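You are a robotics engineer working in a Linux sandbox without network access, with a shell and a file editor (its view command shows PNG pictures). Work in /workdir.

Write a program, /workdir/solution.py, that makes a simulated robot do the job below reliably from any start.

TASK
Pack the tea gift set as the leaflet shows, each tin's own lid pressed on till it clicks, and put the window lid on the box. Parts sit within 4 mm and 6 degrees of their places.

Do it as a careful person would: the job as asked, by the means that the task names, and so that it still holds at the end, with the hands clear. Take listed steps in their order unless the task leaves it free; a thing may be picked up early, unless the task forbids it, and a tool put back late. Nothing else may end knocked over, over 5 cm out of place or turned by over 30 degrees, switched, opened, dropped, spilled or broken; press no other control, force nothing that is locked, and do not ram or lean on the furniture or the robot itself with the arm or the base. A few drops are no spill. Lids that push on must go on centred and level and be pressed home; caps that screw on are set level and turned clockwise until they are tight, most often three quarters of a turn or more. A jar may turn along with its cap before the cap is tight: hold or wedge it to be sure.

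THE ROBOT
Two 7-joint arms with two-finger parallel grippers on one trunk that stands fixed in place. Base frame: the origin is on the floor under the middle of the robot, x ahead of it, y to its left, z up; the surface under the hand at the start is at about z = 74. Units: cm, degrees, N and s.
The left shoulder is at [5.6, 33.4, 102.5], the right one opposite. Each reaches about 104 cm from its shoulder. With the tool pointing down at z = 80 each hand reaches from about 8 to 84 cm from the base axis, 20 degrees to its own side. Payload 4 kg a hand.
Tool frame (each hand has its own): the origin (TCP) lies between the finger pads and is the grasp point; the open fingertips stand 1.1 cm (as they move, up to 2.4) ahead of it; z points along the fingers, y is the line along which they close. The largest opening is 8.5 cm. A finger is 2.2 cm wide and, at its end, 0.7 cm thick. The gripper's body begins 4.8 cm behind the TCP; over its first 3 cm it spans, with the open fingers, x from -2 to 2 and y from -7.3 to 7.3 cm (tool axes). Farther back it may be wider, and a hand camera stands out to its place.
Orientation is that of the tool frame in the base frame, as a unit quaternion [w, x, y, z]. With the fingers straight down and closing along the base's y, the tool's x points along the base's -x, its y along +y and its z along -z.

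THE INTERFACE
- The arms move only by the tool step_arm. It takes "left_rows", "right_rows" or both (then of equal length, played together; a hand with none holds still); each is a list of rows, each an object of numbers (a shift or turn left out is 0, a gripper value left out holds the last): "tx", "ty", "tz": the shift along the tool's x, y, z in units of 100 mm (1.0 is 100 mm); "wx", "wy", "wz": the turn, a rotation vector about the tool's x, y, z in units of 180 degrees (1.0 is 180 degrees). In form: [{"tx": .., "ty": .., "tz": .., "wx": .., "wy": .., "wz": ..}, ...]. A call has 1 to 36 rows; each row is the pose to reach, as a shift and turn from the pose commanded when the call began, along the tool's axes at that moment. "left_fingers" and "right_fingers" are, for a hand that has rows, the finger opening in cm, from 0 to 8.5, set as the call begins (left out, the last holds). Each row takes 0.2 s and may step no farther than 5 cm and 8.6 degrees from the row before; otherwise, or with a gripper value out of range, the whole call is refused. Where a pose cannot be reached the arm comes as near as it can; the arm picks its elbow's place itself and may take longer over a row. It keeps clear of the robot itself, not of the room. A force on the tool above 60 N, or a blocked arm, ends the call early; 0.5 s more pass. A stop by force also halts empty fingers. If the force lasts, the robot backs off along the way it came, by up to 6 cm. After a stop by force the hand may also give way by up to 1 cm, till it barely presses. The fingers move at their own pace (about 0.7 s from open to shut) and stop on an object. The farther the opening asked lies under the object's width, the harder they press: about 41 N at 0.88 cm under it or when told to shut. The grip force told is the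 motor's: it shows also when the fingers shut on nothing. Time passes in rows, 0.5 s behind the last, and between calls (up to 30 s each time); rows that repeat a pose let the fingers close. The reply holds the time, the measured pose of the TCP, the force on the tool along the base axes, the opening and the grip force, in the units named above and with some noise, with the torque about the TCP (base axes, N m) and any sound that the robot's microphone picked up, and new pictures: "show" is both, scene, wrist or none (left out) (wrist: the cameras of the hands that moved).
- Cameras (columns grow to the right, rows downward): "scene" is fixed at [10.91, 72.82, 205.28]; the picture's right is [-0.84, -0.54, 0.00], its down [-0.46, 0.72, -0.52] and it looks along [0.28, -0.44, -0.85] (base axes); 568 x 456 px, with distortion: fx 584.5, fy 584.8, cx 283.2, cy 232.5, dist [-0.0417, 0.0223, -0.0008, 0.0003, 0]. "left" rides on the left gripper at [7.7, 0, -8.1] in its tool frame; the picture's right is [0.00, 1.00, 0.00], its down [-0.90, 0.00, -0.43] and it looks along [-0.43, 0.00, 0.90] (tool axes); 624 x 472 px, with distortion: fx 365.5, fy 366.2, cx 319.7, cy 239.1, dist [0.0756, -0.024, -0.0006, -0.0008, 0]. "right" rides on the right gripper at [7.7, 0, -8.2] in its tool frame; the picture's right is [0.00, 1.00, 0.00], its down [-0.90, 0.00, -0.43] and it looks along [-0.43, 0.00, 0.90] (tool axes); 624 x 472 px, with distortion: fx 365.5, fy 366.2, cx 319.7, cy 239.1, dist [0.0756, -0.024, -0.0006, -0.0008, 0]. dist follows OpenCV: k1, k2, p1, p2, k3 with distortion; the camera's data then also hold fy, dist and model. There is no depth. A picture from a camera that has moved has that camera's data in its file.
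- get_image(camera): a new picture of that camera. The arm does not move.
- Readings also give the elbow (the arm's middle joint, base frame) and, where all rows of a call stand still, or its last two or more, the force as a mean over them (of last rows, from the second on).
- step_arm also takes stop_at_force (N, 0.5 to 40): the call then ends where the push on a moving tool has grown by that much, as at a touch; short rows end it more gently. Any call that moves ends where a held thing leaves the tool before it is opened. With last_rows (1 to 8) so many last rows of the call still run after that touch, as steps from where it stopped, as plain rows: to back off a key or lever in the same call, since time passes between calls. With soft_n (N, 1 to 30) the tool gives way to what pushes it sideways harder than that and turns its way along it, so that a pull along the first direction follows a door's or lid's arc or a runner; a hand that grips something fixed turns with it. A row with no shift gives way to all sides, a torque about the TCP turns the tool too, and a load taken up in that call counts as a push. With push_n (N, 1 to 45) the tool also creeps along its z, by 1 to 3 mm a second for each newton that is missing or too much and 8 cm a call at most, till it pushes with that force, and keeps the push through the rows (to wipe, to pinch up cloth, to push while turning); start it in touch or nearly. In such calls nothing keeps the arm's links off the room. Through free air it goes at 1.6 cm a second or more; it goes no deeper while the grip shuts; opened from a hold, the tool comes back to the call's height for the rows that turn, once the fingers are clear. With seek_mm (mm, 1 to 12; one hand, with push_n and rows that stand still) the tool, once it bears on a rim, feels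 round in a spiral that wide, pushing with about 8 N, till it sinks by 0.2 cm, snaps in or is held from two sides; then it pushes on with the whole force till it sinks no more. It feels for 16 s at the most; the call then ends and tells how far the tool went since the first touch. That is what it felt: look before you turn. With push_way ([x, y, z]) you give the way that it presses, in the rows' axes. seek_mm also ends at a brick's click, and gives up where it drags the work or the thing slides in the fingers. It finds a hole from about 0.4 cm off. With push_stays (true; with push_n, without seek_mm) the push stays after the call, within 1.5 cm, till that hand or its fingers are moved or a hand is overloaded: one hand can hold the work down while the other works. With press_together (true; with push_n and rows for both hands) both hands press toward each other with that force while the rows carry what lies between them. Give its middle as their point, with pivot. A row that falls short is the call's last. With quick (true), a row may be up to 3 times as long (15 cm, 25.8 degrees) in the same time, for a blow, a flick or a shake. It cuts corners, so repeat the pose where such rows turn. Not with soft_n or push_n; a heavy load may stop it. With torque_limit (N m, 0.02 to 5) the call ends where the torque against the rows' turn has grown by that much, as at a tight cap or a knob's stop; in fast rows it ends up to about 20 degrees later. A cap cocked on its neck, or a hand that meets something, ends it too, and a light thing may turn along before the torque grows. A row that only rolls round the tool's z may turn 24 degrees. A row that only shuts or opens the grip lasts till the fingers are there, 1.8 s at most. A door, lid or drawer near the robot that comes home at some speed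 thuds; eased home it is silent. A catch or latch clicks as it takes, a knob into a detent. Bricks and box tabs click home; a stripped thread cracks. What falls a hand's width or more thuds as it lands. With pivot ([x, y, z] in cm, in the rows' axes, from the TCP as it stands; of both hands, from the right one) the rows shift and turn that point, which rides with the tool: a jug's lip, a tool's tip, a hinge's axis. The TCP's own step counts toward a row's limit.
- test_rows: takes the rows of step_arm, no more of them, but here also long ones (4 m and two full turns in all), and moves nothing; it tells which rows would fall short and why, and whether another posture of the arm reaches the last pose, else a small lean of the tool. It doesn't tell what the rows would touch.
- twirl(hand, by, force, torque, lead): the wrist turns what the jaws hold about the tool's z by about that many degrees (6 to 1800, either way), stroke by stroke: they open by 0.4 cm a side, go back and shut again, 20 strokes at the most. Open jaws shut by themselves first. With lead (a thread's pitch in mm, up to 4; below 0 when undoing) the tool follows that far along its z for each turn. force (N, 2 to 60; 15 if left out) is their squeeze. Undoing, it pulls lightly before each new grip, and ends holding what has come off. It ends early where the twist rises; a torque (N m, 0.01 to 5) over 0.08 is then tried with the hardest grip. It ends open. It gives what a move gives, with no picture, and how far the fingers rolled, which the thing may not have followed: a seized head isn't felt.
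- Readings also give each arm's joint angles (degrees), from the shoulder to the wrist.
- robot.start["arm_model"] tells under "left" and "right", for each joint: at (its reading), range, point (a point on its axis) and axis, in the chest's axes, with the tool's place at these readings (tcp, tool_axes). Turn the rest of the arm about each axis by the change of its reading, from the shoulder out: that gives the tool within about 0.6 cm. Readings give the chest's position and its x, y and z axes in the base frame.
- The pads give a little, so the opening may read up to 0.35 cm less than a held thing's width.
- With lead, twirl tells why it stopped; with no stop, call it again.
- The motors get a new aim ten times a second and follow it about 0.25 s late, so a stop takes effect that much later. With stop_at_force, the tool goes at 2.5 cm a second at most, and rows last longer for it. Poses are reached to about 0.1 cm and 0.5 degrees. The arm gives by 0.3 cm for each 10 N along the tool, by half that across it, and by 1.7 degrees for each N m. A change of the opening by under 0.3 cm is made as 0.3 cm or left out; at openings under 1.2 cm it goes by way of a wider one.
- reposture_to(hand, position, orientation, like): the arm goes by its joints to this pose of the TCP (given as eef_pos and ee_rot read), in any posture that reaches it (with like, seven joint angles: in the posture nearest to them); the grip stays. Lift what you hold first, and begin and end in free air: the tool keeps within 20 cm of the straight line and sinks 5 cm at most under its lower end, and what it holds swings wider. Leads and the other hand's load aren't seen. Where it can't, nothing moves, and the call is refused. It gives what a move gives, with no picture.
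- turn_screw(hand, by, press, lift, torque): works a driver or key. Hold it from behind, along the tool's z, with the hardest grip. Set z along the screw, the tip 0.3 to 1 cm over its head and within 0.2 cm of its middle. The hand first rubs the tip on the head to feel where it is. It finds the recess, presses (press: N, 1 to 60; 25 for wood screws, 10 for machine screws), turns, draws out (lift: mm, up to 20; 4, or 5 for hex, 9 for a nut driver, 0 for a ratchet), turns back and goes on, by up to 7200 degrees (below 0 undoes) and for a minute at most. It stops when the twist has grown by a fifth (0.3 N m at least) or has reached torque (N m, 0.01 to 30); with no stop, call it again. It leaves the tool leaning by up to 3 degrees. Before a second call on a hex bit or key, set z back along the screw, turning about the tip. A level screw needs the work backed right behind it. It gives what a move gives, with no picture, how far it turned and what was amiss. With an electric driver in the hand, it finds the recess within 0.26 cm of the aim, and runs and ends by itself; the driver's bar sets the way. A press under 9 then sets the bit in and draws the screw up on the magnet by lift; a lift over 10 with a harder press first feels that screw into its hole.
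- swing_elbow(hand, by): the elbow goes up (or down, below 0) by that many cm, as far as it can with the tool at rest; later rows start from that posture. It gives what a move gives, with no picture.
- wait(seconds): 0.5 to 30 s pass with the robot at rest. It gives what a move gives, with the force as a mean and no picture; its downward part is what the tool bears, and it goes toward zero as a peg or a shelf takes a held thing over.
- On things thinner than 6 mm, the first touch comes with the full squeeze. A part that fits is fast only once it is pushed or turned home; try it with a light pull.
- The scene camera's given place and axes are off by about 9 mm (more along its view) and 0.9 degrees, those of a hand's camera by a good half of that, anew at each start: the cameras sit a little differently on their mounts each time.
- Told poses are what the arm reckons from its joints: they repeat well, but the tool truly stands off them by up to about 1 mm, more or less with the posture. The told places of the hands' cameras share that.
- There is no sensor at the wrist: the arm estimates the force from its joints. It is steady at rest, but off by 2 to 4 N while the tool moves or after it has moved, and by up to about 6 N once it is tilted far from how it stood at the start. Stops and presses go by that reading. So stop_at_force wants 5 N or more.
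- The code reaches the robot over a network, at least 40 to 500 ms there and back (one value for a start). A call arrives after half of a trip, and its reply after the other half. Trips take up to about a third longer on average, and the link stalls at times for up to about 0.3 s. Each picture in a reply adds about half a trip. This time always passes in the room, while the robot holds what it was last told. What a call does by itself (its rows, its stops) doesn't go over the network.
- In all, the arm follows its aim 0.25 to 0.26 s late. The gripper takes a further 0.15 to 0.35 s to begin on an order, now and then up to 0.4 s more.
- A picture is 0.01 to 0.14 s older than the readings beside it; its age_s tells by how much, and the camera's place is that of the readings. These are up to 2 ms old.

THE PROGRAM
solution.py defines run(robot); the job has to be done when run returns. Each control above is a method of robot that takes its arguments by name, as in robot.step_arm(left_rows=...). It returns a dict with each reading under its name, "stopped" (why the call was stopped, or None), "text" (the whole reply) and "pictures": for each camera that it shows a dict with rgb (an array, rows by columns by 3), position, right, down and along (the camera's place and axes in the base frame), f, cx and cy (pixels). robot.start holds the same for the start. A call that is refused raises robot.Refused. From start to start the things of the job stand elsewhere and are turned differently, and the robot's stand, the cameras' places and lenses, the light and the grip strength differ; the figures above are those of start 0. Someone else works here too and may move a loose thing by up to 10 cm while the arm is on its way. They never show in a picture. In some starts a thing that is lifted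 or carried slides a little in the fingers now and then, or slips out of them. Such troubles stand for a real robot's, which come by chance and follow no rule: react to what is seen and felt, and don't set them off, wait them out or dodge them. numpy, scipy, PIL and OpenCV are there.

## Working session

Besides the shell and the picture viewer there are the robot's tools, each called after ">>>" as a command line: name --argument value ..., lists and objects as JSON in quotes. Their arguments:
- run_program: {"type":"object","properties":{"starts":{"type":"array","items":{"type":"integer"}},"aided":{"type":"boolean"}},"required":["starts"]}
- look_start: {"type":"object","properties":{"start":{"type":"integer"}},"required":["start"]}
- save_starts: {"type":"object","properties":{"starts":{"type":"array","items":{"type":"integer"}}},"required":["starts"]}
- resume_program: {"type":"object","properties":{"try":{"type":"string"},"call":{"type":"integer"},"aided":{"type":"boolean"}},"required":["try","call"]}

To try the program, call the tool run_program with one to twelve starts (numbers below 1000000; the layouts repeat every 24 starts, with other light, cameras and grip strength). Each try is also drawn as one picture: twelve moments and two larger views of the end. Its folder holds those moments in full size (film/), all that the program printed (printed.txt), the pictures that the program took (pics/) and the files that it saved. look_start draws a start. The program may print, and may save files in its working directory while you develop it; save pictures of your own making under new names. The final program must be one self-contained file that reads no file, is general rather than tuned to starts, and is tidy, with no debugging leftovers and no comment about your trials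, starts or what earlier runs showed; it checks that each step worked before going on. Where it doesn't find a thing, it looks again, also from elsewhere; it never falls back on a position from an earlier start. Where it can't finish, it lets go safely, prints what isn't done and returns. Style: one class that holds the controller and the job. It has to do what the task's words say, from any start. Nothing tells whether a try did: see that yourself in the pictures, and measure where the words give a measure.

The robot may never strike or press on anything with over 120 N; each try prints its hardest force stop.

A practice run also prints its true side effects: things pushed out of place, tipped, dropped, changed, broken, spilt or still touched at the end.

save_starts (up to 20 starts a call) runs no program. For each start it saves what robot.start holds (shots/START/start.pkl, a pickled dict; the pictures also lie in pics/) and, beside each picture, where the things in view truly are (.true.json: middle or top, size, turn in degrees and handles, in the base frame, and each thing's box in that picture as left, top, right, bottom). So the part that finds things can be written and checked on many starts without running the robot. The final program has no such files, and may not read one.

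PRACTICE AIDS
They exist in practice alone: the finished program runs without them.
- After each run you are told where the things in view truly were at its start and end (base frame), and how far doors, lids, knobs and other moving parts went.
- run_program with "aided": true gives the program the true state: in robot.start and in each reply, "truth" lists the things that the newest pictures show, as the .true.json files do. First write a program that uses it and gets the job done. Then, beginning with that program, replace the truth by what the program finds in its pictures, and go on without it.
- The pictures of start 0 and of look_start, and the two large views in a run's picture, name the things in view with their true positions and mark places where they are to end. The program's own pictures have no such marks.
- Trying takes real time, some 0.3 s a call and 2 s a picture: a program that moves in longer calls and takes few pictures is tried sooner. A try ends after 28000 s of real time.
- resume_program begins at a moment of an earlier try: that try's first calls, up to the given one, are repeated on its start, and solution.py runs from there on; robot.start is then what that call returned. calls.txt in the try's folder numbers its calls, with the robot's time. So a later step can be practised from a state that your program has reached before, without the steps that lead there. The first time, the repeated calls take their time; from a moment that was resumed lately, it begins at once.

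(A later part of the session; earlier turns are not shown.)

```bash
cd /workdir && cat src/b_vision.py
```

```text
# ---------------------------------------------------------------------------------- pictures

def table_colour(rgb):
    """The table's colour in a picture, or None where too little of it shows."""
    small = rgb[::4, ::4].astype(np.float32)
    hue, saturation, value = cv2.split(cv2.cvtColor(small / 255, cv2.COLOR_RGB2HSV))
    table = (abs(hue - 212) < 28) & (saturation > 0.1) & (saturation < 0.55) & (value > 0.25)
    return np.median(small[table], axis=0) if table.mean() > 0.2 else None


def make_view(picture, table_rgb, correction):
    """A colour-balanced picture with its camera; `correction` is the mount's error and the zoom."""
    told = np.eye(4)
    told[:3] = np.c_[picture["right"], picture["down"], picture["along"], picture["position"]]
    rgb = cv2.GaussianBlur(picture["rgb"].astype(np.float32), (0, 0), 0.8) * (TABLE_RGB / table_rgb)
    view = Record(rgb=rgb, hsv=cv2.cvtColor(rgb / 255, cv2.COLOR_RGB2HSV), told=told, masks={}, floor=0,
                  focal=np.array([picture["f"], picture.get("fy", picture["f"])]),
                  centre=np.array([picture["cx"], picture["cy"]]),
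                  distortion=picture.get("dist", np.zeros(5)), clear=np.ones(rgb.shape[:2], np.float32))
    set_camera(view, correction)
    return view


def set_camera(view, correction):
    view.camera = view.told @ frame(correction[:3], correction[3:6])
    view.zoom = 1 + correction[6] / 100


def project(view, points):
    local = (points - view.camera[:3, 3]) @ view.camera[:3, :3]
    depth = np.maximum(local[..., 2], 0.5)
    x, y = local[..., 0] / depth, local[..., 1] / depth
    k1, k2, p1, p2 = view.distortion[:4]
    r2 = np.minimum(x * x + y * y, 1.6)
    radial = 1 + k1 * r2 + k2 * r2 * r2
    bent = np.stack([x * radial + 2 * p1 * x * y + p2 * (r2 + 2 * x * x),
                     y * radial + p1 * (r2 + 2 * y * y) + 2 * p2 * x * y], -1)
    return bent * view.focal * view.zoom + view.centre


def sample(image, pixels):
    """The image's values at an array of pixels (rows, columns, 2); zero outside of it."""
    return cv2.remap(image, np.clip(pixels, -9999, 9999).astype(np.float32), None, cv2.INTER_LINEAR)


def hull_mask(view, pieces, margin=0):
    """The pixels that convex pieces, given by their corners, cover."""
    mask = np.zeros(view.clear.shape, np.uint8)
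    for corners in pieces:
        cv2.fillConvexPoly(mask, cv2.convexHull(project(view, corners).round().astype(np.int32)), 1)
    return cv2.dilate(mask, np.ones((2 * margin + 1,) * 2, np.uint8)) > 0


def without(view, mask):
    """The same view with more of it hidden."""
    return Record(**{**vars(view), "clear": view.clear * ~mask})


def past(view, parts):
    """The same view without what these parts cover."""
    return without(view, hull_mask(view, [apply(part.pose, piece) for part in parts for piece in OPAQUE[part.kind]], 4))


def above_foam(view):
    """The same view for parts that stand in the foam, which hides their lower edges."""
    return Record(**{**vars(view), "floor": TABLE_Z + SEAT_HEIGHT["foam"] + FOAM_HEIGHT + 0.1})


def colour_mask(view, names):
    if names not in view.masks:
        hue, saturation, value = cv2.split(view.hsv)
        mask = np.zeros(hue.shape, bool)
        for h0, h1, s0, s1, v0, v1 in (row for name in names for row in COLOURS[name]):
            mask |= (((hue - h0) % 360 <= h1 - h0) & (saturation >= s0) & (saturation <= s1 + 0.01)
                     & (value >= v0) & (value <= v1))
        view.masks[names] = mask.astype(np.float32)
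    return view.masks[names]


def colour_share(views, names, points):
    """The share of those points in sight that show one of these colours."""
    hits = seen = 0
    for view in views:
        pixels = project(view, points)[None]
        clear = sample(view.clear, pixels)
        hits += (clear * sample(colour_mask(view, names), pixels)).sum()
        seen += clear.sum()
    return hits / max(seen, 1e-6)


# ---------------------------------------------------------------------------------- edge models

def edge(points, tangents, change=ANY):
    """Rows of point, tangent and the change of colour toward the tangent's left."""
    return np.c_[points, tangents, np.tile(change, (len(points), 1))]


def strip(size, width, z, change, centre=(0, 0), count=48):
    """Both edges of a narrow band that stands out from what lies beside it."""
    return np.vstack([edge(*ring(np.add(size, side * width / 2), z, centre, count), side * change)
                      for side in (1, -1)])


def pocket_edges(kind, centre, z):
    return edge(*ring(POCKET_SIZE[kind], z, centre), -BRIGHT)


def silhouette(kind, view, pose, count=56):
    hull = cv2.convexHull(project(view, apply(pose, BODY[kind])).astype(np.float32), returnPoints=False)
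    path = BODY[kind][np.r_[hull[:, 0], hull[0]]]
    sides = np.diff(path, axis=0)
    ends = np.r_[0, np.cumsum(norm(sides, axis=1))]
    at = (np.arange(count) + 0.5) * ends[-1] / count
    k = np.searchsorted(ends, at) - 1
    tangents = sides[k] / norm(sides[k], axis=1, keepdims=True)
    return edge(path[k] + (at - ends[k])[:, None] * tangents, tangents)


def edges_of(kind, view, pose):
    """The edges that a part of this kind shows in a view, in its own frame."""
    if kind == "box":
        return strip((13.85, 6.95), 0.32, 4, BRIGHT, count=120)
    if kind == "foam":
        return np.vstack([edge(*ring(footprint(kind), FOAM_HEIGHT, count=140), BRIGHT)]
                         + [pocket_edges(*pocket, FOAM_HEIGHT)[::2] for pocket in pockets()])
    if kind == "cover":
        return np.vstack([edge(*ring(footprint(kind), 4, count=100))]
                         + [strip((4.7, 6.2), 0.24, 4, GOLD_ON_RED, (x, 0), 60) for x in (-8.5, 8.5)])
    if kind == "leaflet":
        half, up = SHEET_WIDTH / 2, np.linspace(0.5, 20, 30)
        rising = np.tile(on_sheet(0, 1) - on_sheet(0, 0), (len(up), 1))
        return np.vstack([edge(on_sheet(np.linspace(-half, half, 40), 0), [(1, 0, 0)] * 40, BRIGHT),
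                          edge(on_sheet(half, up), rising, BRIGHT), edge(on_sheet(-half, up), -rising, BRIGHT)])
    edges = [silhouette(kind, view, pose)]
    eye = apply(inv(pose), view.camera[:3, 3])
    if kind == "lid":
        edges.append(strip((1.63,), 0.15, 1.3, GOLD, count=32))
    elif kind == "cup":
        edges.append(strip((2.145,), 0.26, 3.8, PALE, count=36))
    elif kind == "scoop":
        x = np.linspace(-3.8, 3.8, 14)
        edges += [edge(np.c_[x, np.full(14, y + side * 0.14), np.full(14, 1.9)], [(1, 0, 0)] * 14, -side * BRIGHT)
                  for y in (-1.19, 1.19) for side in (1, -1)]
    elif kind == "tin":
        edges.append(edge(*ring((2.12,), 5.2, count=32), -PALE))
        for z, side in itertools.product((0.55, 3.6), (1, -1)):
            line = edge(*ring((2.5,), z + side * 0.06), -side * GOLD)
            sight = eye - line[:, :3]
            edges.append(line[(line[:, :2] * sight[:, :2]).sum(1) / 2.5 > 0.3 * norm(sight, axis=1)])
    return np.vstack(edges)


# ---------------------------------------------------------------------------------- edge fitting

def probe(view, edges, pose, nudges, offsets):
    """Looks across each visible model edge: where it lies, how it moves, what edges the picture has."""
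    points = apply(pose, edges[:, :3])
    at = project(view, points)
    seen = (sample(view.clear, at[None])[0] > 0.99) & (points[:, 2] > view.floor)
    if not seen.any():
        return None
    edges, at = edges[seen], at[seen]
    along = project(view, apply(pose, edges[:, :3] + 0.01 * edges[:, 3:6])) - at
    normal = along[:, ::-1] * (1, -1) / (norm(along, axis=1, keepdims=True) + 1e-9)
    slopes = np.stack([((project(view, apply(pose @ nudge, edges[:, :3])) - at) * normal).sum(1) * 100
                       for nudge in nudges], 1)
    line = at[:, None] + offsets[None, :, None] * normal[:, None]
    change = sample(view.rgb, line + normal[:, None]) - sample(view.rgb, line - normal[:, None])
    wanted = edges[:, None, 6:]
    contrast = np.where(wanted.any(2), np.maximum((change * wanted).sum(2), 0), norm(change, axis=2))
    before, after = np.roll(contrast, 1, 1), np.roll(contrast, -1, 1)
    peak = (contrast > before) & (contrast >= after) & (contrast > 7) & (sample(view.clear, line) > 0.99)
    peak[:, [0, -1]] = False
    exact = offsets + 0.25 * (before - after) / np.minimum(before - 2 * contrast + after, -1e-6)
    return edges[:, :3], at, normal, slopes, peak * contrast / (contrast + 20), exact


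def best_shift(slopes, strength, offsets, width):
    """The move, within `width` of the span, that puts the most model edges on picture edges."""
    random, rows = np.random.default_rng(0), np.arange(len(slopes))
    best = np.zeros(slopes.shape[1])
    for share in (1, 0.6, 0.35, 0.2, 0.1):
        blur = max(1.5, 0.15 * share * width * np.percentile(norm(slopes, axis=1), 80))
        support = np.minimum(gaussian_filter1d(strength, blur, axis=1, mode="constant") * blur * 2.5, 0.9)
        moves = np.clip(best + random.uniform(-1, 1, (900, len(best))) * share * width, -width, width)
        moves[0] = best
        columns = np.clip((moves @ slopes.T - offsets[0]) * 2 + 0.5, 0, len(offsets) - 1).astype(int)
        best = moves[np.argmax(support[rows, columns].mean(1) * (1 - 0.03 * (moves ** 2).sum(1)))]
    return best


def fit(views, model, pose, span, pivot=np.eye(4)):
    """Moves `pose` till the model's edges lie on the views'.

    `model` is a kind of part or an array of edges. `span` bounds three shifts, three turns and, for a
    soft thing, a squash and a shear, all in the frame `pivot`. The result's quality is the share of the
    edges in sight that were found.
    """
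    axes = np.diag(np.r_[span, 0.0, 0.0][:8])[np.nonzero(span)[0]]

    def move(by):
        shift, turn, strain = np.split(by @ axes, (3, 6))
        return pivot @ frame(shift, turn) @ strained(*strain) @ inv(pivot)

    nudges = [move(row / 100) for row in np.eye(len(axes))]
    moved = np.zeros(len(axes))
    for width, reach in ((1, 40), (0.3, 16), (0, 6), (0, 5), (0, 4)):
        offsets = np.arange(-reach, reach + 0.1, 0.5)
        probes = [(view, probe(view, edges_of(model, view, pose) if isinstance(model, str) else model,
                               pose, nudges, offsets)) for view in views]
        probes = [(view, found) for view, found in probes if found]
        if sum(len(found[0]) for _, found in probes) < 16:
            return Record(pose=pose, quality=0.0, matches=[])
        points, at, normal, slopes, strength, exact = map(np.concatenate, zip(*(f for _, f in probes)))
        if width:
            step = best_shift(slopes, strength, offsets, width)
        else:
            nearest = (np.arange(len(at)), np.argmax(strength * np.exp(-(offsets / 3) ** 2), axis=1))
            miss, trust = exact[nearest] * (strength[nearest] > 0), strength[nearest]
            step = np.zeros(len(axes))
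            for _ in range(5):
                weighted = slopes.T * trust / (1 + (miss - slopes @ step) ** 2) * min(1, 60 / len(at))
                step = np.linalg.solve(weighted @ slopes + 4 * np.eye(len(axes)), weighted @ miss - 4 * moved)
        pose, moved = pose @ move(step), moved + step
    good = (trust > 0) & (abs(miss - slopes @ step) < 1.6)
    owner = np.concatenate([np.full(len(found[0]), k) for k, (_, found) in enumerate(probes)])
    pixels = at + miss[:, None] * normal
    matches = [(view, *(array[good & (owner == k)] for array in (points, pixels, normal)))
               for k, (view, _) in enumerate(probes)]
    return Record(pose=pose, quality=good.mean(), matches=matches)


def fit_widely(views, model, pose, span, pivot=np.eye(4)):
    """The best of a fit close to the pose and of fits farther out."""
    fits = [fit(views, model, pose, np.multiply(span, share), pivot) for share in (0.4, 1, 2)]
    return max(zip(fits, (0.04, 0.02, 0)), key=lambda pair: pair[0].quality + pair[1])[0]


def solve_camera(matches, pose, correction):
    """The camera correction and box pose that explain the box's edges in all views, and the worst miss."""
    def misses(values):
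        box = pose @ upright(values[7], values[8], 0, values[9])
        for view, points, pixels, normal in matches:
            set_camera(view, values[:7])
            yield ((project(view, apply(box, points)) - pixels) * normal).sum(1)

    spread = np.array([0.5, 0.5, 0.7, 0.5, 0.5, 0.5, 0.3])
    values = least_squares(lambda v: np.concatenate([*misses(v), 2 * v[:7] / spread]),
                           np.r_[correction, 0, 0, 0], loss="soft_l1").x
    worst = max(np.percentile(abs(miss), 70) for miss in misses(values))
    return values[:7], pose @ upright(values[7], values[8], 0, values[9]), worst


# ---------------------------------------------------------------------------------- finding parts

def colours_of(part):
    if part.kind in ("tin", "lid"):
        extra = {"tin": ("tea", "black"), "lid": ("grey",) if part.tea == "smoked" else ()}[part.kind]
        return (TEA_COLOUR[part.tea],) + extra
    return ({"cup": "cup", "cover": "red", "leaflet": "paper"}.get(part.kind, "yellow"),)


def pattern(kind, points):
    """Seen from above: where a part shows its colour, where it does not, and at what height."""
    if kind == "leaflet":
        beyond = outside(points, (SHEET_WIDTH / 2, 0.9), (0, 0.9))
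        return beyond < 0, (beyond > 0.8) & (beyond < 3) & (points[..., 1] < 1.8), 1.2
    beyond = outside(points, footprint(kind))
    if kind == "box":
        return abs(beyond + 0.6) < 0.35, (abs(beyond - 1.8) < 0.8) | (abs(beyond + 3) < 0.8), 3.7
    gaps = {"foam": [(POCKET_SIZE[k], at) for k, at in pockets() if k != "scoop"],
            "cover": [((4.2, 5.7), (x, 0)) for x in (-8.5, 8.5)]}.get(kind, [])
    within = np.min([outside(points, *gap) for gap in gaps] + [np.ones_like(beyond)], axis=0)
    level = PROFILE[kind][-1][-1] * (1 if gaps else 0.7)
    return (beyond < -0.1) & (within > 0.1), (abs(beyond - 1.1) < 0.6) | (within < -0.9), level


def grid(x0, x1, y0, y1, cell):
    x, y = np.meshgrid(np.arange(x0, x1 + 1e-6, cell), np.arange(y0, y1 + 1e-6, cell))
    return np.stack([x, y, 0 * x], -1)


def candidates(views, kind, colours, foot, area, count):
    """The upright poses within `area` (x0, x1, y0, y1) where the views best show a part's pattern."""
    small = kind in ROUND or kind == "scoop"
    cell, radius = (0.3, 6) if small else (0.5, 24 if kind == "leaflet" else 19)
    local = grid(-radius, radius, -radius, radius, cell)
    ground = grid(area[0] - radius, area[1] + radius, area[2] - radius, area[3] + radius, cell)
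    lifted = ground + (0, 0, foot + pattern(kind, local)[2])
    votes = seen = 0
    for view in views:
        pixels = project(view, lifted)
        clear = sample(view.clear, pixels)
        votes, seen = votes + clear * (2 * sample(colour_mask(view, colours), pixels) - 1), seen + clear
    votes = (votes / np.maximum(seen, 1)).astype(np.float32)
    yaws = {"foam": range(0, 360, 3), "leaflet": range(-120, -59, 2), "scoop": range(0, 180, 8)}.get(
        kind, [0] if kind in ROUND else range(0, 180, 3))
    best = best_yaw = -np.inf
    for yaw in yaws:
        own, other, _ = pattern(kind, apply(upright(0, 0, 0, -yaw), local))
        score = cv2.matchTemplate(votes, (own / own.sum() - other / other.sum()).astype(np.float32) / 2,
                                  cv2.TM_CCORR)
        best, best_yaw = np.maximum(best, score), np.where(score > best, yaw, best_yaw)
    poses = []
    while len(poses) < count and best.max() > 0.2:
        row, column = np.unravel_index(np.argmax(best), best.shape)
        poses.append(upright(area[0] + column * cell, area[2] + row * cell, foot, best_yaw[row, column]))
        cv2.circle(best, (int(column), int(row)), round(3 / cell), 0, -1)
    return poses


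def looks_like(part, views, pose):
    """Whether the colours at a pose are those of this part."""
    if part.kind not in ROUND:
        return True
    top = PROFILE[part.kind][-1][1]
    face = apply(pose, np.vstack([ring((r,), top)[0] for r in (0.5, 0.9, 1.2)]))
    if part.kind != "tin":
        return colour_share(views, colours_of(part), face) > 0.4
    wall = apply(pose, np.vstack([ring((r,), z)[0] for r, z in ((2.2, 5.1), (2.35, 4.3), (2.4, 3), (2.4, 1.5))]))
    shares = {tea: 0.06 if tea == "smoked" else colour_share(views, (colour,), wall)
              for tea, colour in TEA_COLOUR.items()}
    mouth = apply(pose, ring((1.63,), top)[0])
    return (max(shares, key=shares.get) == part.tea and colour_share(views, ("tea", "black"), face) > 0.7
            and colour_share(views, ("yellow",), np.vstack([face, mouth])) < 0.05)


def locate(part, views, area, foot=TABLE_Z):
    """The poses within `area` where the views show this part standing, the surest first."""
    span = (1, 1, 0, 0, 0, 0 if part.kind in ROUND else 5)
    fits = [fit(views, part.kind, guess, span)
            for guess in candidates(views, part.kind, colours_of(part), foot, area, 8)]
    return [found.pose for found in sorted(fits, key=lambda found: -found.quality)
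            if found.quality > 0.5 and looks_like(part, views, found.pose)]


def rim_matches(views, guess):
    """The box's rim as found in each view on its own, for cameras that aren't calibrated yet."""
    matches = []
    for view in views:
        rough = fit([view], "box", guess, (1.5, 1.5, 1.2, 0, 0, 3))
        fine = fit([view], "box", rough.pose, (0.3, 0.3, 0.5, 1.5, 1.5, 0.7))
        matches += fine.matches if fine.quality > 0.7 else []
    return matches


def read_order(views, leaflet):
    """The teas from left to right in the leaflet's view from above, or None if it can't be read."""
    spots = grid(-0.45, 0.45, -0.45, 0.45, 0.15).reshape(-1, 3)
    shares = np.array([[colour_share(views, (colour,), apply(leaflet, on_sheet(
        13.45 + 0.42 * x + spots[:, 0], 6.1 + spots[:, 1]))) for colour in TEA_COLOUR.values()]
        for x, _ in TIN_POCKETS])
    places, teas = linear_sum_assignment(-shares)
    return [list(TEA_COLOUR)[k] for k in teas] if np.sort(shares[places, teas])[1] > 0.3 else None
```

```bash
cd /workdir && cat src/c_planning.py && sed -n 1,300p src/d_packer.py
```

```text
# ---------------------------------------------------------------------------------- planning

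def azimuth(hand, poses):
    return np.degrees(np.arctan2(poses[..., 1, 3] - SHOULDER[hand][1], poses[..., 0, 3] - SHOULDER[hand][0]))


def twist(hand, poses):
    """How far the wrist is rolled from where its camera stands out away from the shoulder."""
    return wrap(SIDE[hand] * (yaw_of(poses) + 180 - azimuth(hand, poses)) + 23) - 23


def between(hand, start, goal, shares):
    """Tool poses on the straight way from start to goal, rolling the way that the wrist allows."""
    roll = SIDE[hand] * (twist(hand, goal) - twist(hand, start)) + azimuth(hand, goal) - azimuth(hand, start)
    lean = turn_of(inv(start) @ upright(0, 0, 0, -roll) @ goal)
    poses = np.array([upright(0, 0, 0, share * roll) @ start @ frame(turn=share * lean) for share in shares])
    poses[:, :3, 3] = start[:3, 3] + np.outer(shares, goal[:3, 3] - start[:3, 3])
    return poses, abs(roll) + norm(lean)


def clearance(poses, spheres, obstacles):
    """For each tool pose, the least room between spheres that ride with the tool and the obstacles."""
    points = spheres[:, :3] @ poses[:, :3, :3].transpose(0, 2, 1) + poses[:, None, :3, 3]
    room = np.full(len(poses), 9.0)
    for part in obstacles:
        local = apply(inv(part.pose), points)
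        if part.kind == "leaflet":
            slope = np.radians(SHEET_SLOPE)
            beside = outside(local, (SHEET_WIDTH / 2, SHEET_DEPTH / 2), (0, SHEET_DEPTH / 2))
            above = local[..., 2] * np.cos(slope) - local[..., 1] * np.sin(slope)
        elif part.kind == "box":
            beside, above = abs(outside(local, (14.05, 7.15))) - 0.35, local[..., 2] - 4
        else:
            beside, above = outside(local, footprint(part.kind)), local[..., 2] - height(part.kind)
        gaps = np.where((beside > 0) & (above > 0), np.hypot(beside, above), np.maximum(beside, above))
        room = np.minimum(room, (gaps - spheres[:, 3]).min(1) - (0.8 if part.kind == "leaflet" else 0))
    return room


def strain(hand, poses):
    """How unwelcome tool poses are to the arm; infinite where it can't take them."""
    wrist = poses[:, :3, 3] - WRIST_LENGTH * poses[:, :3, 2] - SHOULDER[hand]
    reach, roll = norm(wrist, axis=1), twist(hand, poses)
    # With the elbow on top, neither the upper arm should stand upright nor the wrist be straight.
    along = (UPPER_ARM ** 2 - FOREARM ** 2 + reach ** 2) / (2 * reach)
    rise = np.arcsin(wrist[:, 2] / reach) + np.arccos(np.clip(along / UPPER_ARM, -1, 1))
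    level = wrist[:, :2] / norm(wrist[:, :2], axis=1, keepdims=True)
    forearm = wrist - UPPER_ARM * np.c_[level * np.cos(rise)[:, None], np.sin(rise)]
    bend = np.degrees(np.arccos((forearm * poses[:, :3, 2]).sum(1) / norm(forearm, axis=1)))
    cost = (0.02 * reach + 0.3 * np.maximum(reach - 67, 0) + 0.002 * abs(roll + 23)
            + 0.2 * np.maximum(np.degrees(rise) - 72, 0) + 0.2 * np.maximum(22 - bend, 0))
    return np.where((reach > 27) & (reach < 72.3) & (roll > -175) & (roll < 130), cost, np.inf)


def effort(hand, poses, gap, obstacles):
    """The cost of coming down on tool poses from the height of travel."""
    room = clearance(poses, hand_spheres(gap), obstacles)
    crowding = np.where(room > 0.03, 3 * np.maximum(0.7 - room, 0), np.inf)
    return np.maximum(strain(hand, poses), strain(hand, raised(poses, 6))) + crowding


def holds(kind):
    """The ways to hold a part: the tool's pose in the part's frame, the width and the tool's tilt."""
    grips, lowest, tilts = GRIPS[kind]
    for (x, y, heading, width), tilt in itertools.product(grips, tilts):
        pad = lowest + 0.5 * np.cos(np.radians(tilt)) + 1.1 * np.sin(np.radians(tilt))
        tool = frame((x, y, pad)) @ tool_axes(heading, tilt) @ frame((0, 0, 0.5 - tip_reach(width)))
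        yield Record(tool=tool, width=width, tilt=tilt, cost=0.05 * tilt + 10 / width)


def variants(kind, pose):
    """The poses that are the same as this one for a part of this kind."""
    step = 6 if kind in ROUND else 360 if kind == "foam" else 180
    return np.array([pose @ upright(0, 0, 0, yaw) for yaw in range(0, 360, step)])


def best_variant(hand, kind, pose, hold, gap, obstacles):
    """The cost and the variant of a part's pose that suits a hand with this hold best."""
    poses = variants(kind, pose)
    costs = effort(hand, poses @ hold.tool, gap, obstacles)
    return costs.min(), poses[np.argmin(costs)]


def route(hand, start, goal, spheres, obstacles):
    """Stations from start to goal; where the straight way is barred, they swerve toward the robot."""
    best = None
    for limit in (999, 74, 68, 62, 56, 50, 44):
        first, last = (shifted(pose, (min(limit - pose[0, 3], 0), 0, 0)) for pose in (start, goal))
        stations = [start, first, last, goal]
        path = np.vstack([between(hand, a, b, np.linspace(0, 1, 14))[0] for a, b in zip(stations, stations[1:])])
        reach = norm(path[:, :3, 3] - WRIST_LENGTH * path[:, :3, 2] - SHOULDER[hand], axis=1)
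        room = np.minimum(clearance(path, spheres, obstacles), 73 - reach)
        margin = room.min() - min(room[0], room[-1], 2)
        if best is None or margin > best[0] + 0.2:
            best = margin, stations[1:]
    return best[1]


def end_first(target, end, above):
    """The foam's pose with one end (1 or -1) dipped to this height above its seat, so that its sides enter like scissors."""
    return target @ frame((13.42 * end, 0, above), (0, 6 * end, 0)) @ frame((-13.6 * end, 0, 0))


def parked(hand):
    return shifted(tool_axes(0, 0), (48, 52 * SIDE[hand], 98))


def camera_over(hand, point, roll, tilt, distance):
    """The tool pose whose camera has this point in the free part of its picture."""
    pose = tool_axes(azimuth(hand, frame(point)) + SIDE[hand] * roll, tilt)
    return shifted(pose, point - apply(pose, CAMERA_PLACE + distance * np.array([-0.3, 0, 0.954])))


# ---------------------------------------------------------------------------------- the robot

def new_part(kind, name, tea=None, pocket=(0, 0)):
    return Record(kind=kind, name=name, tea=tea, pocket=pocket, pose=None, packed=False)


class TeaSetPacker:
    """Drives the arms and does the job. A step that doesn't work raises RuntimeError."""

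    def __init__(self, robot):
        self.robot, self.reply = robot, robot.start
        self.aim = {hand: self.tool(hand) for hand in SIDE}
        self.correction = {hand: np.zeros(7) for hand in SIDE}
        self.table_rgb = {hand: TABLE_RGB for hand in SIDE}
        self.working = None
        self.load = None
        self.ground = []
        self.box, self.leaflet = new_part("box", "box"), new_part("leaflet", "leaflet")
        self.foam, self.cover = new_part("foam", "foam insert"), new_part("cover", "window lid")
        self.tins = {tea: new_part("tin", f"{tea} tin", tea) for tea in TEA_COLOUR}
        self.lids = {tea: new_part("lid", f"{tea} lid", tea) for tea in TEA_COLOUR}
        self.cups = [new_part("cup", f"cup {n + 1}", pocket=at) for n, at in enumerate(CUP_POCKETS)]
        self.scoop = new_part("scoop", "scoop", pocket=SCOOP_POCKET)
        self.parts = [self.foam, *self.tins.values(), *self.lids.values(), *self.cups, self.scoop, self.cover]

    # ------------------------------------------------------------------------------ moving

    def tool(self, hand):
        w, x, y, z = self.reply[f"{hand}_ee_rot"]
        return frame(self.reply[f"{hand}_eef_pos"], Rotation.from_quat([x, y, z, w]).as_rotvec(degrees=True))

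    def gap(self, hand):
        return self.reply[f"{hand}_finger_gap"]

    def obstacles(self, but=None):
        return [part for part in (self.box, self.leaflet, *self.parts) if part is not but and part.pose is not None]

    def call(self, control, **arguments):
        try:
            self.reply = control(**arguments)
        except self.robot.Refused as refusal:
            raise RuntimeError(f"a move was refused: {refusal}") from refusal

    def play(self, hand, poses, fingers=None, look=False, **options):
        """Runs through poses in one call and keeps track of the commanded pose. Tells why it stopped."""
        steps = inv(self.aim[hand]) @ np.array([*poses, poses[-1]])
        rows = [dict(zip(("tx", "ty", "tz", "wx", "wy", "wz"), map(float, (*step[:3, 3] / 10, *turn_of(step) / 180))))
                for step in steps]
        if fingers is not None:
            options[f"{hand}_fingers"] = float(np.clip(fingers, 0, 8.5))
        self.call(self.robot.step_arm, **{f"{hand}_rows": rows}, show="wrist" if look else "none", **options)
        self.aim[hand], stopped = poses[-1], self.reply["stopped"]
        if stopped and "left the tool" in stopped:
            if self.load:
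                self.load.part.pose = self.tool(hand) @ inv(self.load.hold.tool)
            self.aim[hand], self.load = self.tool(hand), None
            raise RuntimeError("it slipped out of the fingers")
        return stopped

    def glide(self, hand, goal, fingers=None, look=False):
        """Moves straight through free air, starting and ending gently."""
        start = self.aim[hand]
        distance, angle = norm(goal[:3, 3] - start[:3, 3]), between(hand, start, goal, [1])[1]
        legs = int(max(distance / 90, angle / 160)) + 1
        share = np.linspace(0, 1, int(1.5 * max(distance / 4.5, angle / 8) / legs) + 3)[1:]
        for leg in range(legs):
            poses = between(hand, start, goal, (leg + share * share * (3 - 2 * share)) / legs)[0]
            stopped = self.play(hand, poses, fingers, look and leg == legs - 1)
            miss = inv(self.aim[hand]) @ self.tool(hand)
            weight = 1 if norm(miss[:3, 3]) > 0.25 else 0.5
            self.aim[hand] = self.aim[hand] @ frame(weight * miss[:3, 3], weight * turn_of(miss))
            if stopped or norm(miss[:3, 3]) > 1.2 or norm(turn_of(miss)) > 5:
                raise RuntimeError(f"the {hand} hand didn't get where it was sent")

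    def swing(self, hand, goal):
        """Takes an empty hand to a pose high above the table by its joints, into an easy posture."""
        x, y, z, w = map(float, Rotation.from_matrix(goal[:3, :3]).as_quat())
        try:
            self.call(self.robot.reposture_to, hand=hand, position=goal[:3, 3].tolist(), orientation=[w, x, y, z],
                      like=EASY_POSTURE)
            self.aim[hand] = self.tool(hand)
        except RuntimeError:
            self.glide(hand, goal)

    def lower(self, hand, goal, look=False):
        """Comes straight down to the goal, slowly at the end, and stops at a touch. Tells whether it did."""
        drop = self.aim[hand][2, 3] - goal[2, 3]
        poses = [raised(goal, z) for z in (*np.arange(drop - 0.5, 1.1, -0.5), 1, 0.7, 0.45, 0.2, 0) if z < drop]
        touched = self.play(hand, poses[-35:], look=look, stop_at_force=7)
        if touched:
            self.aim[hand] = raised(goal, self.tool(hand)[2, 3] - goal[2, 3])
        return bool(touched)

    def feel_along(self, hand, stations):
        """Moves slowly through stations and stops at a firm touch."""
        stations = [self.aim[hand], *stations]
        poses = [pose for a, b in zip(stations, stations[1:]) for pose in between(hand, a, b, (0.25, 0.5, 0.75, 1, 1))[0]]
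        if self.play(hand, poses, stop_at_force=12):
            self.aim[hand] = self.tool(hand)

    def aloft(self, poses):
        """The same tool poses at the height at which the fingers and their load clear the things below."""
        if self.load:
            lowest = (poses @ inv(self.load.hold.tool))[..., 2, 3]
        else:
            lowest = poses[..., 2, 3] + 2.4 * poses[..., 2, 2] - 1.1 * abs(poses[..., 2, 0])
        return raised(poses, TRAVEL_Z - np.mean(lowest))

    def rise(self, hand):
        above = self.aloft(self.aim[hand])
        if above[2, 3] > self.aim[hand][2, 3] + 0.3:
            self.glide(hand, above)

    def spheres(self, hand):
        """The hand and its load, for judging the room around them."""
        spheres = hand_spheres(self.gap(hand))
        if not self.load:
            return spheres
        size = footprint(self.load.part.kind)
        top = PROFILE[self.load.part.kind][-1][-1]
        skin = np.vstack([ring(np.multiply(size, share), z, count=24)[0] for share, z in ((0.4, 0), (1, 0), (1, top))])
        return np.vstack([spheres, np.c_[apply(inv(self.load.hold.tool), skin), np.zeros(len(skin))]])

    def use(self, hand):
        """Has the other hand make way."""
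        if self.working not in (None, hand):
            self.park(self.working)
        self.working = hand

    def travel(self, hand, goal, fingers=None, look=False):
        """Goes to a pose at or above the height of travel."""
        self.use(hand)
        self.rise(hand)
        fixtures = [part for part in self.obstacles() if part is self.leaflet]
        *stations, goal = route(hand, self.aim[hand], goal, self.spheres(hand), fixtures)
        for station in stations:
            if min(apart(station, self.aim[hand]), apart(station, goal)) > 0.5:
                self.glide(hand, station, fingers)
        self.glide(hand, goal, fingers, look)

    def park(self, hand):
        """Takes a hand out of the way and unwinds its arm."""
        try:
            self.travel(hand, parked(hand))
        except RuntimeError:
            self.glide(hand, raised(self.aim[hand], 8))
        if np.abs(np.subtract(self.reply[f"{hand}_joint angles"], EASY_POSTURE)).max() > 35:
            self.swing(hand, parked(hand))
        self.working = None

    # ------------------------------------------------------------------------------ looking

    def view(self, hand):
        """The newest picture of a hand's camera, with the fingers masked."""
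        picture = self.reply["pictures"][hand]
        colour = table_colour(picture["rgb"])
        self.table_rgb[hand] = self.table_rgb[hand] if colour is None else colour
        view = make_view(picture, self.table_rgb[hand], self.correction[hand])
        fingers = [apply(self.tool(hand), piece) for piece in finger_pieces(self.gap(hand))]
        return without(view, hull_mask(view, fingers, 7 if self.correction[hand].any() else 25))

    def look_from(self, hand, pose):
        self.travel(hand, pose, fingers=8.5, look=True)
        return self.view(hand)

    def overview(self, hand, nudge=0):
        """Pictures of a hand's half of the table from high above."""
        self.use(hand)
        if self.aim[hand][2, 3] < 96:
            self.travel(hand, parked(hand))
        views = []
        for x, y in ((38.6, 45), (38.6, 13), (68.6, 45), (68.6, 13)):
            self.swing(hand, shifted(tool_axes(0, 25.6), (x - nudge, SIDE[hand] * (y + nudge), 111.3)))
            self.play(hand, [self.aim[hand]] * (1 if self.gap(hand) > 8.3 else 5), fingers=8.5, look=True)
            views.append(self.view(hand))
        return views

    def calibrate(self, hand, views):
        """Measures how a hand's camera sits on its mount, from the box's rim seen from several sides."""
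        for rolls in ((70, -20, -110), (30, -60, 100), (-90, 0, 60)):
            guesses = candidates(views, "box", ("yellow",), TABLE_Z, WORK_AREA, 6)
            guesses += [] if self.box.pose is None else [self.box.pose]
            box = max(guesses, key=lambda guess: sum(len(m[1]) for m in rim_matches(views, guess)), default=None)
            if box is None or not rim_matches(views, box):
                views = self.overview(hand, 5) + self.overview(hand, -12)
                continue
            views = views + [self.look_from(hand, camera_over(hand, box[:3, 3] + (0, 0, 4), roll, tilt, distance))
                             for roll, tilt, distance in zip(rolls, (10, 15, 0), (33, 25, 30))]
            correction, worst = self.correction[hand], np.inf
            for _ in range(2):
                matches = rim_matches(views, box)
                if len(matches) >= 4:
                    correction, box, worst = solve_camera(matches, box, correction)
                for view in views:
                    set_camera(view, correction)
            if worst < 1.6:
                self.correction[hand], self.box.pose = correction, box
                return
            views = self.overview(hand, 3)
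        raise RuntimeError("the box wasn't found")

    def find(self, part, views, area=WORK_AREA):
        """Looks for a loose part in the views and notes its pose. Tells whether it was there."""
        others = self.obstacles(but=part)
        for pose in locate(part, views, area):
            spot = Record(kind=part.kind, pose=pose)
            if not any(overlap(spot, other) for other in others if other.kind in (part.kind, "leaflet", "box")):
                part.pose = pose
                return True
        return False

    def take_stock(self, views):
        """Finds the box and the loose parts anew."""
        boxes = locate(self.box, views, WORK_AREA)
        if not boxes:
            return False
        self.move_box(min(variants("box", boxes[0]), key=lambda pose: norm(turn_of(inv(pose) @ self.box.pose))))
        loose = [part for part in self.parts if not part.packed]
        for part in loose:
            part.pose = None
        return all([self.find(part, views) for part in loose])

    def look_round(self, nudge=0):
        hands = sorted(SIDE, key=lambda hand: hand != self.working)
        return [view for hand in hands for view in self.overview(hand, nudge)]

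    def survey(self):
        """Calibrates the cameras, reads the order of the teas from the leaflet and finds all things."""
        views = []
        for hand in SIDE:
            self.swing(hand, parked(hand))
        for hand in SIDE:
            own = self.overview(hand)
            self.calibrate(hand, own)
            views += own
        for nudge in (6, -6, None):
            order = self.find(self.leaflet, views) and read_order(views, self.leaflet.pose)
            if order or nudge is None:
                break
            views = self.look_round(nudge)
        if not order:
            raise RuntimeError("the leaflet can't be read")
        for tea, pocket in zip(order, TIN_POCKETS):
            self.tins[tea].pocket = self.lids[tea].pocket = pocket
        self.box.pose = min(variants("box", self.box.pose),
                            key=lambda pose: abs(wrap(yaw_of(pose) - yaw_of(self.leaflet.pose))))
        if not self.take_stock(views):
            self.search(self.parts)
        places = cv2.convexHull(np.array([part.pose[:2, 3] for part in self.parts], np.float32))
        self.ground = [(x, y) for x, y, _ in grid(*WORK_AREA, 3).reshape(-1, 3)
                       if cv2.pointPolygonTest(places, (x, y), True) > -1.5]

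    def search(self, wanted):
        """Looks all over the table again, from other places too, till the wanted parts are found."""
        for nudge in (0, 6, -6):
            self.take_stock(self.look_round(nudge))
            missing = [part.name for part in wanted if part.pose is None]
            if not missing:
                return
        raise RuntimeError(f"not found: {', '.join(missing)}")

    def look_at(self, hand, pose, rolls, distance):
        """A picture of a thing from the best pose with one of these rolls that the arm reaches."""
        poses = np.array([camera_over(hand, pose[:3, 3], roll, tilt, distance)
                          for roll in rolls for tilt in (15, 25, 35, 45, 55)])
        costs = effort(hand, poses, 8.5, self.obstacles()) + 4 * (1 + poses[:, 2, 2])
        return self.look_from(hand, poses[np.argmin(costs)])

    def inspect(self):
        """Looks into the box from two sides; what doesn't show at its place counts as loose again."""
        hand = self.working
        views = [self.look_at(hand, self.box.pose, rolls, 32) for rolls in ((0, 30, 60), (-60, -90, -120))]
        shown = [part for part in self.parts if part.packed and part.kind in ("lid", "cup", "scoop")]
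        for part in [self.cover] if self.cover.packed else shown:
            found = fit([above_foam(view) for view in views], part.kind, part.pose,
                        (0.6, 0.6, 0.6, 0, 0, 0 if part.kind in ROUND else 3))
            self.note(part, found)
            if (found.quality < 0.5 or not looks_like(part, views, found.pose) or apart(found.pose, part.pose) > 0.55
                    or found.pose[2, 3] - part.pose[2, 3] > 0.5):
                print(f"{part.name}: it doesn't show at its place")
                part.packed, part.pose = False, None

    def note(self, part, found):
        pass

    # ------------------------------------------------------------------------------ handling

    def place_of(self, part):
        return self.box.pose @ upright(*part.pocket, SEAT_HEIGHT[part.kind])

    def move_box(self, pose):
        self.box.pose = pose
        for part in self.parts:
            if part.packed:
                part.pose = self.place_of(part)

    def plan(self, part, target):
        """The hand and hold with which a part is best taken from where it is and put at the target, or None."""
        obstacles, plans = self.obstacles(but=part), []
        for hand, hold in itertools.product(SIDE, holds(part.kind)):
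```

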